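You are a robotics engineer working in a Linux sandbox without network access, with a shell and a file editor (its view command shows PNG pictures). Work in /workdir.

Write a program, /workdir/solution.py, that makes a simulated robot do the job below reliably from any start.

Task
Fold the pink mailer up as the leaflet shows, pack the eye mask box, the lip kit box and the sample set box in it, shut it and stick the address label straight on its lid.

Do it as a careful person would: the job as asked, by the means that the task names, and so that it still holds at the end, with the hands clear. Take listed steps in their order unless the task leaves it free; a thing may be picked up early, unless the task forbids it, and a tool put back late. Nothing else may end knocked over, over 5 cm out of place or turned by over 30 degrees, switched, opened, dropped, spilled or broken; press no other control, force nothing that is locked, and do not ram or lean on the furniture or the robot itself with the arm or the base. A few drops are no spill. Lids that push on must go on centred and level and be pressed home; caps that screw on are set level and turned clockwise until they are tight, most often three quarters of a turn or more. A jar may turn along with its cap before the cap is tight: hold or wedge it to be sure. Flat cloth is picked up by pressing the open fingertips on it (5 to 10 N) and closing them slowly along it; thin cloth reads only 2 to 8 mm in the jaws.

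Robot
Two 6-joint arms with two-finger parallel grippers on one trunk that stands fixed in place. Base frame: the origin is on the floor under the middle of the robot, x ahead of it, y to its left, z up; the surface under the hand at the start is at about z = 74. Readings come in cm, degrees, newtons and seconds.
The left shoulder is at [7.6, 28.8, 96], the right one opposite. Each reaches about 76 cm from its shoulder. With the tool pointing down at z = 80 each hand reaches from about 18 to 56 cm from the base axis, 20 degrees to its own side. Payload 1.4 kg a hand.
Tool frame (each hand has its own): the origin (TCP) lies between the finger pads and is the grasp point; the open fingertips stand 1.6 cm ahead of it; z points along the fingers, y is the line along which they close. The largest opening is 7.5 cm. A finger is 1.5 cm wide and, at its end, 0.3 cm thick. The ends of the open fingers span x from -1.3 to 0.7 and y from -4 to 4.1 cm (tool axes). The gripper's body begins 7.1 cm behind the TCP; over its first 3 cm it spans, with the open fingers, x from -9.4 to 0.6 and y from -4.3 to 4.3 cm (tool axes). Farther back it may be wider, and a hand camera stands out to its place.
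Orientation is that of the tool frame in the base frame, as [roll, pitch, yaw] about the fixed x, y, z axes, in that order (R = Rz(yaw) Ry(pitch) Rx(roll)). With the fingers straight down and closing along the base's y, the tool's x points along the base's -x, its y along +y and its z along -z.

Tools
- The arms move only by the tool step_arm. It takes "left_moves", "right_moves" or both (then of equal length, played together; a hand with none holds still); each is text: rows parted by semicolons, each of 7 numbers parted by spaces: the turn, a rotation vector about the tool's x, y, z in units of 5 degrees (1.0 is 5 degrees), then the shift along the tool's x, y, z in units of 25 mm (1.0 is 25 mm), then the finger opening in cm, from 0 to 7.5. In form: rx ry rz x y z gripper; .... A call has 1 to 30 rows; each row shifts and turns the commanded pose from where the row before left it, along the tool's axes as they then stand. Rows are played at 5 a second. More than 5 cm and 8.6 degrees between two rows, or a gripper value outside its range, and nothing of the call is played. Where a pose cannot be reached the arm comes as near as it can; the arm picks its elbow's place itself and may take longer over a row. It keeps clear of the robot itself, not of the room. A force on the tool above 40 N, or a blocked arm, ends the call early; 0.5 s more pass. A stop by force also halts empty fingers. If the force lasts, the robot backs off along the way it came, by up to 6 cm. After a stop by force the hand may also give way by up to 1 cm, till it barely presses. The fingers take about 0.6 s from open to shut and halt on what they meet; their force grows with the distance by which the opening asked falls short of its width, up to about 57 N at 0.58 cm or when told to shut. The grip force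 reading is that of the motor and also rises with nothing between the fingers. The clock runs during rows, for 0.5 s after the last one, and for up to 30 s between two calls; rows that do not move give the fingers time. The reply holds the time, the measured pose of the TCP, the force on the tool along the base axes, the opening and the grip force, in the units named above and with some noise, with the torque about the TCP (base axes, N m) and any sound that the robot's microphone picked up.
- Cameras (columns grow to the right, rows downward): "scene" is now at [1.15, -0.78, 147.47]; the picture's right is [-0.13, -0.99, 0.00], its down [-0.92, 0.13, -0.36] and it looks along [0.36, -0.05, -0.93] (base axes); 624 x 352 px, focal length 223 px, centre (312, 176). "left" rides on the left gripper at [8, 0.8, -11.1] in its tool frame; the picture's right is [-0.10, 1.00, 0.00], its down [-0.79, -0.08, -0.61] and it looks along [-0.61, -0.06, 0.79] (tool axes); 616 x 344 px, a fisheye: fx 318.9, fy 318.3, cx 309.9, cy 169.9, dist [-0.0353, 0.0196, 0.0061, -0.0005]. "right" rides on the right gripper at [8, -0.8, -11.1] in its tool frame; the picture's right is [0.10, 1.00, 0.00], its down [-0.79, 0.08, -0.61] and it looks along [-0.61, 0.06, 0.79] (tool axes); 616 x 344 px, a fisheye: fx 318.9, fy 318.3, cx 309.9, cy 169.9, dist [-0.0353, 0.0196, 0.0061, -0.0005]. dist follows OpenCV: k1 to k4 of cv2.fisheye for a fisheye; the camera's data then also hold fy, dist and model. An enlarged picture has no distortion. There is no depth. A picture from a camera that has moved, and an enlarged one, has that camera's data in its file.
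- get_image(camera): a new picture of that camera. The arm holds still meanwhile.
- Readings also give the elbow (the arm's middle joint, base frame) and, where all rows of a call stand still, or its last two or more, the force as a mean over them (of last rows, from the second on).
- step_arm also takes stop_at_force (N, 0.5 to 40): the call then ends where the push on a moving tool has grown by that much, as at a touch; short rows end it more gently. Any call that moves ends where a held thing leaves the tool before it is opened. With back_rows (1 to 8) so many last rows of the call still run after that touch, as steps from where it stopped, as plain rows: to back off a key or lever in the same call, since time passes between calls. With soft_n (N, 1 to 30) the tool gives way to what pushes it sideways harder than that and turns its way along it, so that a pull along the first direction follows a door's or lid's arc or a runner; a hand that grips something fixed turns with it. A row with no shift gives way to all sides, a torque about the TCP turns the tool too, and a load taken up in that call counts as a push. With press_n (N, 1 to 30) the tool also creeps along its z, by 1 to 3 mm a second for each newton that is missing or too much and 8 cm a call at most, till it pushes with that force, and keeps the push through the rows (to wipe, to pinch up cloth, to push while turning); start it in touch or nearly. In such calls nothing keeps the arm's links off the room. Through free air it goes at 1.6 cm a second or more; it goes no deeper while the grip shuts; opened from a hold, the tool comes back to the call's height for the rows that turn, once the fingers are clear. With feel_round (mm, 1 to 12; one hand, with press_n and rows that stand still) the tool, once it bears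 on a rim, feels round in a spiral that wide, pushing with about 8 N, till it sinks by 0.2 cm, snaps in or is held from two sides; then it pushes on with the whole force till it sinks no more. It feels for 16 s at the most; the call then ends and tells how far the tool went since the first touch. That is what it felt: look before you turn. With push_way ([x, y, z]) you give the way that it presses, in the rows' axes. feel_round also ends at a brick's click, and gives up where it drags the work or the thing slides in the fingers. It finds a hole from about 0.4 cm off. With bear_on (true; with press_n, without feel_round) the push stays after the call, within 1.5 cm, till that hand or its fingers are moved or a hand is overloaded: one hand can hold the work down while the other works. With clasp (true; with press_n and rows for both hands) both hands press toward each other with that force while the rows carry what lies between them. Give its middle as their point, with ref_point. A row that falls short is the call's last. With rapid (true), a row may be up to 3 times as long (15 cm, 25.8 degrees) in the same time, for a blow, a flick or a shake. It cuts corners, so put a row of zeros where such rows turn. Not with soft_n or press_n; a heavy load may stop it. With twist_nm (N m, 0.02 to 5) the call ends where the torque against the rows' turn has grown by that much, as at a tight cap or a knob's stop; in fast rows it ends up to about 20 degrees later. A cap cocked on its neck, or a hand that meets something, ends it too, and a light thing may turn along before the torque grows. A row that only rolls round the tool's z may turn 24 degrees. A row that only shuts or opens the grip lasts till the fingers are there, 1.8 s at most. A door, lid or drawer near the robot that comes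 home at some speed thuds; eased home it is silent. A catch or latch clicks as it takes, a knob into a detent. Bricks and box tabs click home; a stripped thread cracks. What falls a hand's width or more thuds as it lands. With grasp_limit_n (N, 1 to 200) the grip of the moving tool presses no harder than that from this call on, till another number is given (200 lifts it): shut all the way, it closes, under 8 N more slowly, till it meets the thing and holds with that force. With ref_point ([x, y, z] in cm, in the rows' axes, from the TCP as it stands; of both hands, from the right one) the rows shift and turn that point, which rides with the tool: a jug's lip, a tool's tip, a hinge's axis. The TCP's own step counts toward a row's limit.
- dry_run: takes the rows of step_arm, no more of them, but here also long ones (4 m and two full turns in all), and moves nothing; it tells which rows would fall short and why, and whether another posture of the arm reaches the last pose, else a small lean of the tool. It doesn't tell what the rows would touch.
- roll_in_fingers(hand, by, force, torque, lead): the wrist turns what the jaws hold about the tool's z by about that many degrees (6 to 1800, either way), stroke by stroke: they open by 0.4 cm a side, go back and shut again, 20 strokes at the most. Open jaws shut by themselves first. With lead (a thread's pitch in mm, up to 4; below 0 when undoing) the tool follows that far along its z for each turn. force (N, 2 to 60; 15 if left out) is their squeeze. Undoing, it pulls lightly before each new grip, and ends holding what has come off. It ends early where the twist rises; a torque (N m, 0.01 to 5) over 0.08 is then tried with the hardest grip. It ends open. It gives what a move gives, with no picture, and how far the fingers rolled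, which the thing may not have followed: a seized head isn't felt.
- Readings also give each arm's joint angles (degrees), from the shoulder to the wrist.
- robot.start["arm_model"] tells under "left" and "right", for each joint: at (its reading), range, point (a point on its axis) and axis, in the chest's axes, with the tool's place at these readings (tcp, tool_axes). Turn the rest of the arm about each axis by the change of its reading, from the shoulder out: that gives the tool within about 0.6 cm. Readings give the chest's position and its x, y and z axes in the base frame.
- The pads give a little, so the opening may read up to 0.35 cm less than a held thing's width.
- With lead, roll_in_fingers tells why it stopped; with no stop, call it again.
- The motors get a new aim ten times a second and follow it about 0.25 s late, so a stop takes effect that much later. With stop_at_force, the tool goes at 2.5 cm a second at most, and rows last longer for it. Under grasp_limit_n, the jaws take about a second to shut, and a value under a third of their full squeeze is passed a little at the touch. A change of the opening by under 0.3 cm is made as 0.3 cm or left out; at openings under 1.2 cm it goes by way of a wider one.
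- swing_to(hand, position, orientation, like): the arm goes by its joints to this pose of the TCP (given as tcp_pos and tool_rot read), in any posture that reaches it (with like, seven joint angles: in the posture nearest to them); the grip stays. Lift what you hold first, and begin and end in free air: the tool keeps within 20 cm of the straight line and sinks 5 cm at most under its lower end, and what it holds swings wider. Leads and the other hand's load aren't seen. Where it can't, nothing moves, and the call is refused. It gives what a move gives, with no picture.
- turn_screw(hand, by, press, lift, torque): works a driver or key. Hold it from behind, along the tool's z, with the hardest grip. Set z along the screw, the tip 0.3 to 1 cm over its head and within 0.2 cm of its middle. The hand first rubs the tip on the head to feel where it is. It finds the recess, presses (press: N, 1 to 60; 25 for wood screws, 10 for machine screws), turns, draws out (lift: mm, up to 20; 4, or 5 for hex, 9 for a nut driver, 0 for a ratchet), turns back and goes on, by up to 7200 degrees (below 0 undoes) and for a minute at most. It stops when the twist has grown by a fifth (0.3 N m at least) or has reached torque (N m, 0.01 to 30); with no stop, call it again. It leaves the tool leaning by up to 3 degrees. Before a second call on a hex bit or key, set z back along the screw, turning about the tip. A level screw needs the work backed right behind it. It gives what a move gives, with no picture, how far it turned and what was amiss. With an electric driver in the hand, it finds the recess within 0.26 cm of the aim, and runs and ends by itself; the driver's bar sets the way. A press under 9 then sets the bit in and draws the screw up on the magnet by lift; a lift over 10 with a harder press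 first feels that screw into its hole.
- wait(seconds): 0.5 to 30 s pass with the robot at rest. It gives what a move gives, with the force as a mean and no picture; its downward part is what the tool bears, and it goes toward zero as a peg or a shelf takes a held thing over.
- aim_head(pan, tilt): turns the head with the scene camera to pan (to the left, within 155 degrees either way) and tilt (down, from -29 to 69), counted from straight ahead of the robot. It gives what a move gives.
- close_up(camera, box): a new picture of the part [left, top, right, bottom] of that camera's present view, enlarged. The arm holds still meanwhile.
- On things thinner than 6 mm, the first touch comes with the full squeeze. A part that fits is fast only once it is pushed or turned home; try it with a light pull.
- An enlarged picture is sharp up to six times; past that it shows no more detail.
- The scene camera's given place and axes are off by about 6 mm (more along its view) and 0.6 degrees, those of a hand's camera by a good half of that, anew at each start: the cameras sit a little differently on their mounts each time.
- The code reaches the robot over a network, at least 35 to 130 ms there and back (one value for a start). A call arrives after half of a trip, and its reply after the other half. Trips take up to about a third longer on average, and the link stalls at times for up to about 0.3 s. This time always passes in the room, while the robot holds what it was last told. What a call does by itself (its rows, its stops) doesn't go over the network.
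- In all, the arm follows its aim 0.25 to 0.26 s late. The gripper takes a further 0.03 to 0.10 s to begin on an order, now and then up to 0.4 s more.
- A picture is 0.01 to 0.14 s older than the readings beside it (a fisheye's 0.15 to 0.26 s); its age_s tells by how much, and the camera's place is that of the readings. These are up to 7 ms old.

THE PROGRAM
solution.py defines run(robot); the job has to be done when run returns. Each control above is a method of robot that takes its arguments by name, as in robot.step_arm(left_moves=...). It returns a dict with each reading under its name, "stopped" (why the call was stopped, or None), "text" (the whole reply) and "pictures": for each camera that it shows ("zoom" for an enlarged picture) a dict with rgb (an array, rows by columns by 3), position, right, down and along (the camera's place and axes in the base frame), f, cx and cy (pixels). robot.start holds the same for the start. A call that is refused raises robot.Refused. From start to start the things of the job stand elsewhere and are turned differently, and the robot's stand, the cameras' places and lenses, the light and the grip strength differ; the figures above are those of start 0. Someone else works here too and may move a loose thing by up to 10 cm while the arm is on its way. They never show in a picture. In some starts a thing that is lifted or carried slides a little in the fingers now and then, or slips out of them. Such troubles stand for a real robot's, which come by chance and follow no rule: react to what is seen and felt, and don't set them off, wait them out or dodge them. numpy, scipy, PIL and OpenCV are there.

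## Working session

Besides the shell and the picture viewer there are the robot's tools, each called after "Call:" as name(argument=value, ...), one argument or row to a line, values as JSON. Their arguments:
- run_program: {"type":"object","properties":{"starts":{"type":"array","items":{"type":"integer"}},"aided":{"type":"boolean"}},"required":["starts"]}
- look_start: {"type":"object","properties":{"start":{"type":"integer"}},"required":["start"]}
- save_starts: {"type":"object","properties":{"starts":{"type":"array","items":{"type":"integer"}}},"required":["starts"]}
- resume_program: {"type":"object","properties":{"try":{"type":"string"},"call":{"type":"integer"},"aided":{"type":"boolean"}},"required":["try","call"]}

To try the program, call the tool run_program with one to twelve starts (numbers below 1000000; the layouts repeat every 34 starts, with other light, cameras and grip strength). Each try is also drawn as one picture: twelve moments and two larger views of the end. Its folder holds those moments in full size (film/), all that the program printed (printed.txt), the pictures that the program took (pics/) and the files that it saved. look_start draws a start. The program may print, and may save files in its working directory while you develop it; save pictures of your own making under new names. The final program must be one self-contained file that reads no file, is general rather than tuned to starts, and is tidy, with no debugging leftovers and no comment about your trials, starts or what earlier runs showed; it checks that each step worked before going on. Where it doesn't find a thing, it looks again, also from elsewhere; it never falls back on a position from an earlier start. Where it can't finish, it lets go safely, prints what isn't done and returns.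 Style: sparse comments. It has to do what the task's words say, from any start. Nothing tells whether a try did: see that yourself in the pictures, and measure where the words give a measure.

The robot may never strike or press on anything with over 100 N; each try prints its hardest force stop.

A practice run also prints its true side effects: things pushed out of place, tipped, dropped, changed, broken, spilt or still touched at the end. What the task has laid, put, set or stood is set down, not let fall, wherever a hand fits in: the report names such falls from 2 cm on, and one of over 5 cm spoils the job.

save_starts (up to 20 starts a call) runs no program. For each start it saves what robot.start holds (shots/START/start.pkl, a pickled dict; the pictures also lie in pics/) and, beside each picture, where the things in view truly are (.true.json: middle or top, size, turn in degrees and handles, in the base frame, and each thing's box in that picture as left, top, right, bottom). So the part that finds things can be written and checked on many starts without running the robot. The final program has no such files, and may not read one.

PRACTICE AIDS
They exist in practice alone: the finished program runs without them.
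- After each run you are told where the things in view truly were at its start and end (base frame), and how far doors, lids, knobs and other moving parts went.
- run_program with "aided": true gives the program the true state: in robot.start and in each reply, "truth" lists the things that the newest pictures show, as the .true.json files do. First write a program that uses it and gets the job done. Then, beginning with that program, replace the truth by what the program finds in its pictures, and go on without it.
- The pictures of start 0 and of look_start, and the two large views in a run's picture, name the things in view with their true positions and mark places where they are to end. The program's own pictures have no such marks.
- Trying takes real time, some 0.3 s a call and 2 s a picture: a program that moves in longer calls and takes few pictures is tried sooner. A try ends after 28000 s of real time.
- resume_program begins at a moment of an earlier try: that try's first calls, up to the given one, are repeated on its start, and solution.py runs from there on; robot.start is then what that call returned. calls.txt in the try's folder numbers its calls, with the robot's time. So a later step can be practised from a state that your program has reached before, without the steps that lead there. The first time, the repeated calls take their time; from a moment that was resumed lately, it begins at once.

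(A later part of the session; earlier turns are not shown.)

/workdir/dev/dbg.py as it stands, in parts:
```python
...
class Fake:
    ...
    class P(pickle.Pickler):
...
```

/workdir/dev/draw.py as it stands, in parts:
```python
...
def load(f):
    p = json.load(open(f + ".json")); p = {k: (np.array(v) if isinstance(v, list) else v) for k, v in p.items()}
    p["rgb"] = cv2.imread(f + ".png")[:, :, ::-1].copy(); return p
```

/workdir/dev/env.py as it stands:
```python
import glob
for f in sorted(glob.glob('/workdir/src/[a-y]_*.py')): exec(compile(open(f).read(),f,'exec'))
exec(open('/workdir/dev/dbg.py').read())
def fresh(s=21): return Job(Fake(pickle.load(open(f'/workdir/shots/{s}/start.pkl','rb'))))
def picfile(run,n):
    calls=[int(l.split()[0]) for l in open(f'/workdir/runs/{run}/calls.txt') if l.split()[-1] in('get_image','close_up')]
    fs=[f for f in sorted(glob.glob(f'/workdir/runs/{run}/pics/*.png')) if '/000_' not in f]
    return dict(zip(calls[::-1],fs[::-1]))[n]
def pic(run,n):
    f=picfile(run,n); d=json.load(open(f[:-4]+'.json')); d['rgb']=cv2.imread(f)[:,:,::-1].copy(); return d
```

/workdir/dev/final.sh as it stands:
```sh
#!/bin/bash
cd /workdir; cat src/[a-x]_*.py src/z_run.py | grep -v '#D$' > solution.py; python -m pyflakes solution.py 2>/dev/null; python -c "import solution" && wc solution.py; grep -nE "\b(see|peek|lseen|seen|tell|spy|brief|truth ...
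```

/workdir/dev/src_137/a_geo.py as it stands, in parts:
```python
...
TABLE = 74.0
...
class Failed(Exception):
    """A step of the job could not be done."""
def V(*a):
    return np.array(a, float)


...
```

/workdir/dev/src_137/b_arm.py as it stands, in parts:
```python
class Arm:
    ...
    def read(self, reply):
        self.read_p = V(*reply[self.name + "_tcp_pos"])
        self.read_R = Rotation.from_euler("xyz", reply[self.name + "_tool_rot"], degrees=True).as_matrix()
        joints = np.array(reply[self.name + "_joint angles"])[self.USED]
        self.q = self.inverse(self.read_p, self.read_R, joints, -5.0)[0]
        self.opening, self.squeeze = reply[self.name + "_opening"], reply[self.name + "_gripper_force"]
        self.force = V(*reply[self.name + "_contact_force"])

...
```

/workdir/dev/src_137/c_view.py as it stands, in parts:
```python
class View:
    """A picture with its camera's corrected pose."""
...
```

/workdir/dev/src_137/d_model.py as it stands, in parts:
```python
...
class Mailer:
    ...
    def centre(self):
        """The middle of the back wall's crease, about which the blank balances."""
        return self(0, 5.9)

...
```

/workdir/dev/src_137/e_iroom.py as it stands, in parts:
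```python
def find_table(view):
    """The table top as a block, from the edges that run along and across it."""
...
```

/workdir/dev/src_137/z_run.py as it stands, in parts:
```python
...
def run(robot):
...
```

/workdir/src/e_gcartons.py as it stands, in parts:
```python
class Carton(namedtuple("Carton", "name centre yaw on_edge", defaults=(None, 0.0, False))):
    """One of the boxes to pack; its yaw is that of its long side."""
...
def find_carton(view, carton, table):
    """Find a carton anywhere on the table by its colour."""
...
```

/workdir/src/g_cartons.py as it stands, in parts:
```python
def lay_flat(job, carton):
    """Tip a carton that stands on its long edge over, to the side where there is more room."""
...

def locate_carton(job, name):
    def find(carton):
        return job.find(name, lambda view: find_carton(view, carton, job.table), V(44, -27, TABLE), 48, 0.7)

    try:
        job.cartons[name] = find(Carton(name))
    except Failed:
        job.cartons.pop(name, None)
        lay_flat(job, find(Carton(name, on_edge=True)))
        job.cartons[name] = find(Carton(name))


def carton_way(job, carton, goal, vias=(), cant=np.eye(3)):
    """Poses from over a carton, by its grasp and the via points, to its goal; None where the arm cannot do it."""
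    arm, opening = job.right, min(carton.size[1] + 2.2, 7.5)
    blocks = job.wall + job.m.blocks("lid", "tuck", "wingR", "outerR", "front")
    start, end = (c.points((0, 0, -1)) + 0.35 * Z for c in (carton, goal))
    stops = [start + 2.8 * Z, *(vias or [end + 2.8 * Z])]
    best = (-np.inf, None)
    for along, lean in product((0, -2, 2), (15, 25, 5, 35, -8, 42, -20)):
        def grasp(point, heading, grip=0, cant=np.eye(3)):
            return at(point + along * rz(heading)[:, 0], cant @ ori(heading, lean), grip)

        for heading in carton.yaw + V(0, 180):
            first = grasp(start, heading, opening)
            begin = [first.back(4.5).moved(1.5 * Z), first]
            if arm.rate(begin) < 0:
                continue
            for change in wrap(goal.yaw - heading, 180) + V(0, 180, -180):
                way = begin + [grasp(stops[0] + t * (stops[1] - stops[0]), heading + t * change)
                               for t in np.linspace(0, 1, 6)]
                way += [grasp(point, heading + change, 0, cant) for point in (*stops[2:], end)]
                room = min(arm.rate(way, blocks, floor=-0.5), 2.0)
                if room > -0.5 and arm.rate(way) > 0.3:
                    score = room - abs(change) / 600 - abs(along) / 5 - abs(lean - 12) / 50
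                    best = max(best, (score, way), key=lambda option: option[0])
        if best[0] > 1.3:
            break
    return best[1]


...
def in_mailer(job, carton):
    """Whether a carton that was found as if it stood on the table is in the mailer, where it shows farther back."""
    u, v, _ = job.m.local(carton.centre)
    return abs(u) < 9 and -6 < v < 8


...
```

Call:
resume_program(
  try="139_start239",
  call=203,
)

```text
start 239: the program ran to its end; ended at 572 s after 71 calls; force stops 0; side effects: none; picture: runs/144_start239/film.png
truly, at the start (base frame, cm): pink mailer middle [44.4, 11.6, 74.1], turned -94.0 degrees; eye mask box middle [35.6, -21.2, 74.8], turned -5.0 degrees; pink mailer inside top [44.8, 11.5, 74.3], turned -94.0 degrees; lip kit box middle [52.6, -33.5, 74.8], turned 164.0 degrees; sample set box middle [53.6, -12.2, 74.8], turned -136.0 degrees; address label middle [38.1, 45.4, 81.5], turned -112.0 degrees; pink mailer left front ear middle [36.4, 23.8, 74.1], turned to -0.0 degrees (shut 90.0, open 0.0); pink mailer front wall middle [35.4, 12.3, 74.1], turned to 0.0 degrees (shut 90.0, open 0.0); pink mailer left outer wall middle [45.4, 24.0, 74.1], turned to -0.0 degrees (shut 90.0, open 0.0); pink mailer left wall top middle [45.7, 27.5, 74.1], turned to 0.0 degrees (shut 90.0, open 0.0); pink mailer left inner wall middle [45.9, 30.9, 74.1], turned to 0.0 degrees (shut 90.0, open 0.0); pink mailer right front ear middle [34.7, 0.7, 74.1], turned to -0.0 degrees (shut 90.0, open 0.0); pink mailer left back ear middle [54.2, 22.5, 74.1], turned to 0.0 degrees (shut 90.0, open 0.0); pink mailer back wall middle [53.5, 10.9, 74.1], turned to -0.0 degrees (shut 90.0, open 0.0); pink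 mailer right outer wall middle [43.5, -0.9, 74.1], turned to -0.0 degrees (shut 90.0, open 0.0); label feeder middle [41.4, 44.0, 77.7], turned -112.0 degrees
truly, at the end (base frame, cm): pink mailer middle [38.2, 4.0, 74.1], turned -92.0 degrees; eye mask box middle [38.2, 4.4, 75.1], turned 88.0 degrees; pink mailer inside top [38.6, 4.0, 74.3], turned -92.0 degrees; lip kit box middle [38.1, 4.6, 76.7], turned -92.0 degrees; sample set box middle [38.3, 4.9, 78.4], turned -92.0 degrees; address label middle [38.1, 45.4, 81.5], turned -112.0 degrees; pink mailer right lid wing middle [44.0, -6.8, 86.3], turned to -1.3 degrees (shut 90.0, open 0.0)
truly, parts that move: pink mailer left front ear turns from 90 (shut) to 0 (open) degrees: -0 at the start, -0 to -0 on the way, -0 at the end; pink mailer front wall turns from 90 (shut) to 0 (open) degrees: 0 at the start, 0 to 89.3 on the way, 89.2 at the end; pink mailer left outer wall turns from 90 (shut) to 0 (open) degrees: -0 at the start, -0 to 89.6 on the way, 89.6 at the end; pink mailer left wall top turns from 90 (shut) to 0 (open) degrees: 0 at the start, 0 to 81.6 on the way, 81.6 at the end; pink mailer left inner wall turns from 90 (shut) to 0 (open) degrees: 0 at the start, 0 to 97.7 on the way, 97.7 at the end; pink mailer right front ear turns from 90 (shut) to 0 (open) degrees: -0 at the start, -0 to -0 on the way, -0 at the end; pink mailer left back ear turns from 90 (shut) to 0 (open) degrees: 0 at the start, 0 to 89.6 on the way, 89.6 at the end; pink mailer back wall turns from 90 (shut) to 0 (open) degrees: -0 at the start, -0 to 89.3 on the way, 89.3 at the end
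```

```bash
cd /workdir && cp dev/final_137.py solution.py; cut -c1-170 runs/144_start239/log.txt
```

```text
   LOOK 52 (38.9,3.7,-91) moved [ 0.3 -0.3] 1 share 0.84/177  lid=-1 wingL=-1 wingR=-1 tuck=-0 | 
   find eye mask box 0.65
   find eye mask box 0.64
   find eye mask box 0.68
   find eye mask box 0.64
   find eye mask box 0.66
   find eye mask box 0.0
   find eye mask box 0.0
   find eye mask box 0.0
   find eye mask box 1.0
   lay flat Carton(name='eye mask box', centre=array([ 35.82, -28.79,  76.6 ]), yaw=np.float64(169.45731157252487), on_edge=True) [np.float64(0.5), np.float64(0.5), np.fl
   find eye mask box 1.0
   carton [ 36.57 -25.35  74.8 ] 169 [ 36.63 -25.27  74.8 ] 168 1.0
   straddle 1.0 0.29 0.1 0 1.58
   down 0.52 [-1.5  0.5  3.7]
   held 5.09 5.2 14.0
   held 5.09 5.2 13.5
   held 5.09 5.2 13.9
   LOOK 86 (38.6,3.7,-92) moved [-0.4  0. ] -0 share 0.80/169  lid=-1 wingL=0 wingR=1 tuck=1 | 
   find lip kit box 0.95
   carton [ 53.05 -33.6   74.85] 164 [ 53.51 -33.39  74.85] 164 0.99
   straddle 1.0 0.16 0.05 -1 1.75
   down 0.71 [-0.2 -0.9  3.5]
   held 4.11 4.2 11.0
   held 4.12 4.2 11.8
   held 4.12 4.2 11.2
   LOOK 101 (38.6,3.7,-92) moved [-0.  0.] -0 share 0.81/171  lid=-1 wingL=-0 wingR=1 tuck=1 | 
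   find sample set box 1.0
   carton [ 42.5  -38.36  74.85] 1 [ 42.97 -37.97  74.85] 0 1.0
   straddle 1.0 0.14 0.01 0 1.59
   down 0.7 [-1.   1.4  3.1]
   held 4.51 4.6 11.5
   held 4.51 4.6 11.6
   held 4.51 4.6 12.5
   LOOK 116 (38.6,3.7,-92) moved [-0. -0.] 0 share 0.82/172  lid=-1 wingL=-0 wingR=1 tuck=1 | 
   left over eye mask box 0.03 [5.41 1.56 0.77]
   left over lip kit box 0.08 [4.78 1.48 0.82]
   left over sample set box 1.0 [-1.29  1.61  0.83]
SAVED end call 117 t None
```

```bash
cd /workdir && python - <<'P'
import re
p='src/g_cartons.py'; s=open(p).read()
a=s.index('def locate_carton'); b=s.index('def carton_way')
s=s[:a]+'''def locate_carton(job, name):
    def finder(view):
        flat, standing = (find_carton(view, Carton(name, on_edge=on_edge), job.table) for on_edge in (False, True))
        return standing if standing[1] > max(flat[1] + 0.15, 0.85) else flat

    job.cartons.pop(name, None)
    for _ in range(3):
        carton = job.find(name, finder, V(44, -27, TABLE), 48, 0.7)
        if not carton.on_edge or job.m and in_mailer(job, carton):
            job.cartons[name] = carton
            return
        lay_flat(job, carton)
    raise Failed(f"the {name} could not be laid flat")


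'''+s[b:]
open(p,'w').write(s)
P
cat > /tmp/h.py <<'P'
exec(open('dev/env.py').read())
import sys
from multiprocessing import Pool
def ld(f,job):
    d=json.load(open(f[:-4]+'.json')); d['rgb']=cv2.imread(f)[:,:,::-1].copy()
    v=View(d,job.rig); v.arms=v.arms[:1]*0; return v
def one(run):
    job=fresh(); fs=sorted(glob.glob(run+'/pics/*.png'))
    table=find_table(ld([f for f in fs if 'scene' in f][1],job))
    zs=[f for f in fs if 'zoom' in f]; key=lambda f:(lambda d:V(d['f'],d['cx'],d['cy'],*(100*V(*d['along']))))(json.load(open(f[:-4]+'.json')))
    same=[f for f in zs if np.abs(key(f)-key(zs[1]))[:3].max()<25 and np.abs(key(f)-key(zs[1]))[3:].max()<3]
    out=[]
    for f in same[2:]:
        v=ld(f,job)
        for name in Carton.KINDS:
            a,b=(find_carton(v,Carton(name,on_edge=e),table) for e in (False,True))
            out.append((run[5:],f[-12:-9],name[:3],round(float(a[1]),2),round(float(b[1]),2),[round(float(x)) for x in b[0].centre[:2]]))
    return out
with Pool(4) as P: rows=sum(P.map(one,sorted(glob.glob('runs/13[789]_*')+glob.glob('runs/142_*'))),[])
w=sys.stdout.write
w(f"{len(rows)} matches; flat>0.9: {sum(r[3]>0.9 for r in rows)}; their max on-edge lead {max(r[4]-r[3] for r in rows if r[3]>0.9):.2f}\n")
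for r in rows:
    if 0.7<r[3]<=0.9 or r[4]>max(r[3]+0.08,0.75): w(str(r)+'\n')
P
time python /tmp/h.py | head -40
```

```text
582 matches; flat>0.9: 539; their max on-edge lead 0.02
('137_start212', '232', 'eye', 0.86, 0.88, [39, 4])
('137_start212', '237', 'eye', 0.85, 0.89, [39, 4])
('138_start227', '213', 'eye', 0.88, 0.81, [38, 4])
('139_start232', '217', 'sam', 0.9, 0.71, [54, -38])
('139_start239', '223', 'eye', 0.61, 1.0, [35, -29])
('139_start239', '225', 'eye', 0.62, 1.0, [35, -29])
real	0m23.395s
user	0m41.044s
sys	0m1.250s
```

```bash
cd /workdir && dev/final.sh; awk 'length>120' solution.py; cp solution.py dev/final_145.py; rm -rf dev/src_145; cp -r src dev/src_145; diff dev/final_137.py solution.py | grep -c '^[<>]'
```

```text
  2524  15100 118065 solution.py
73
```

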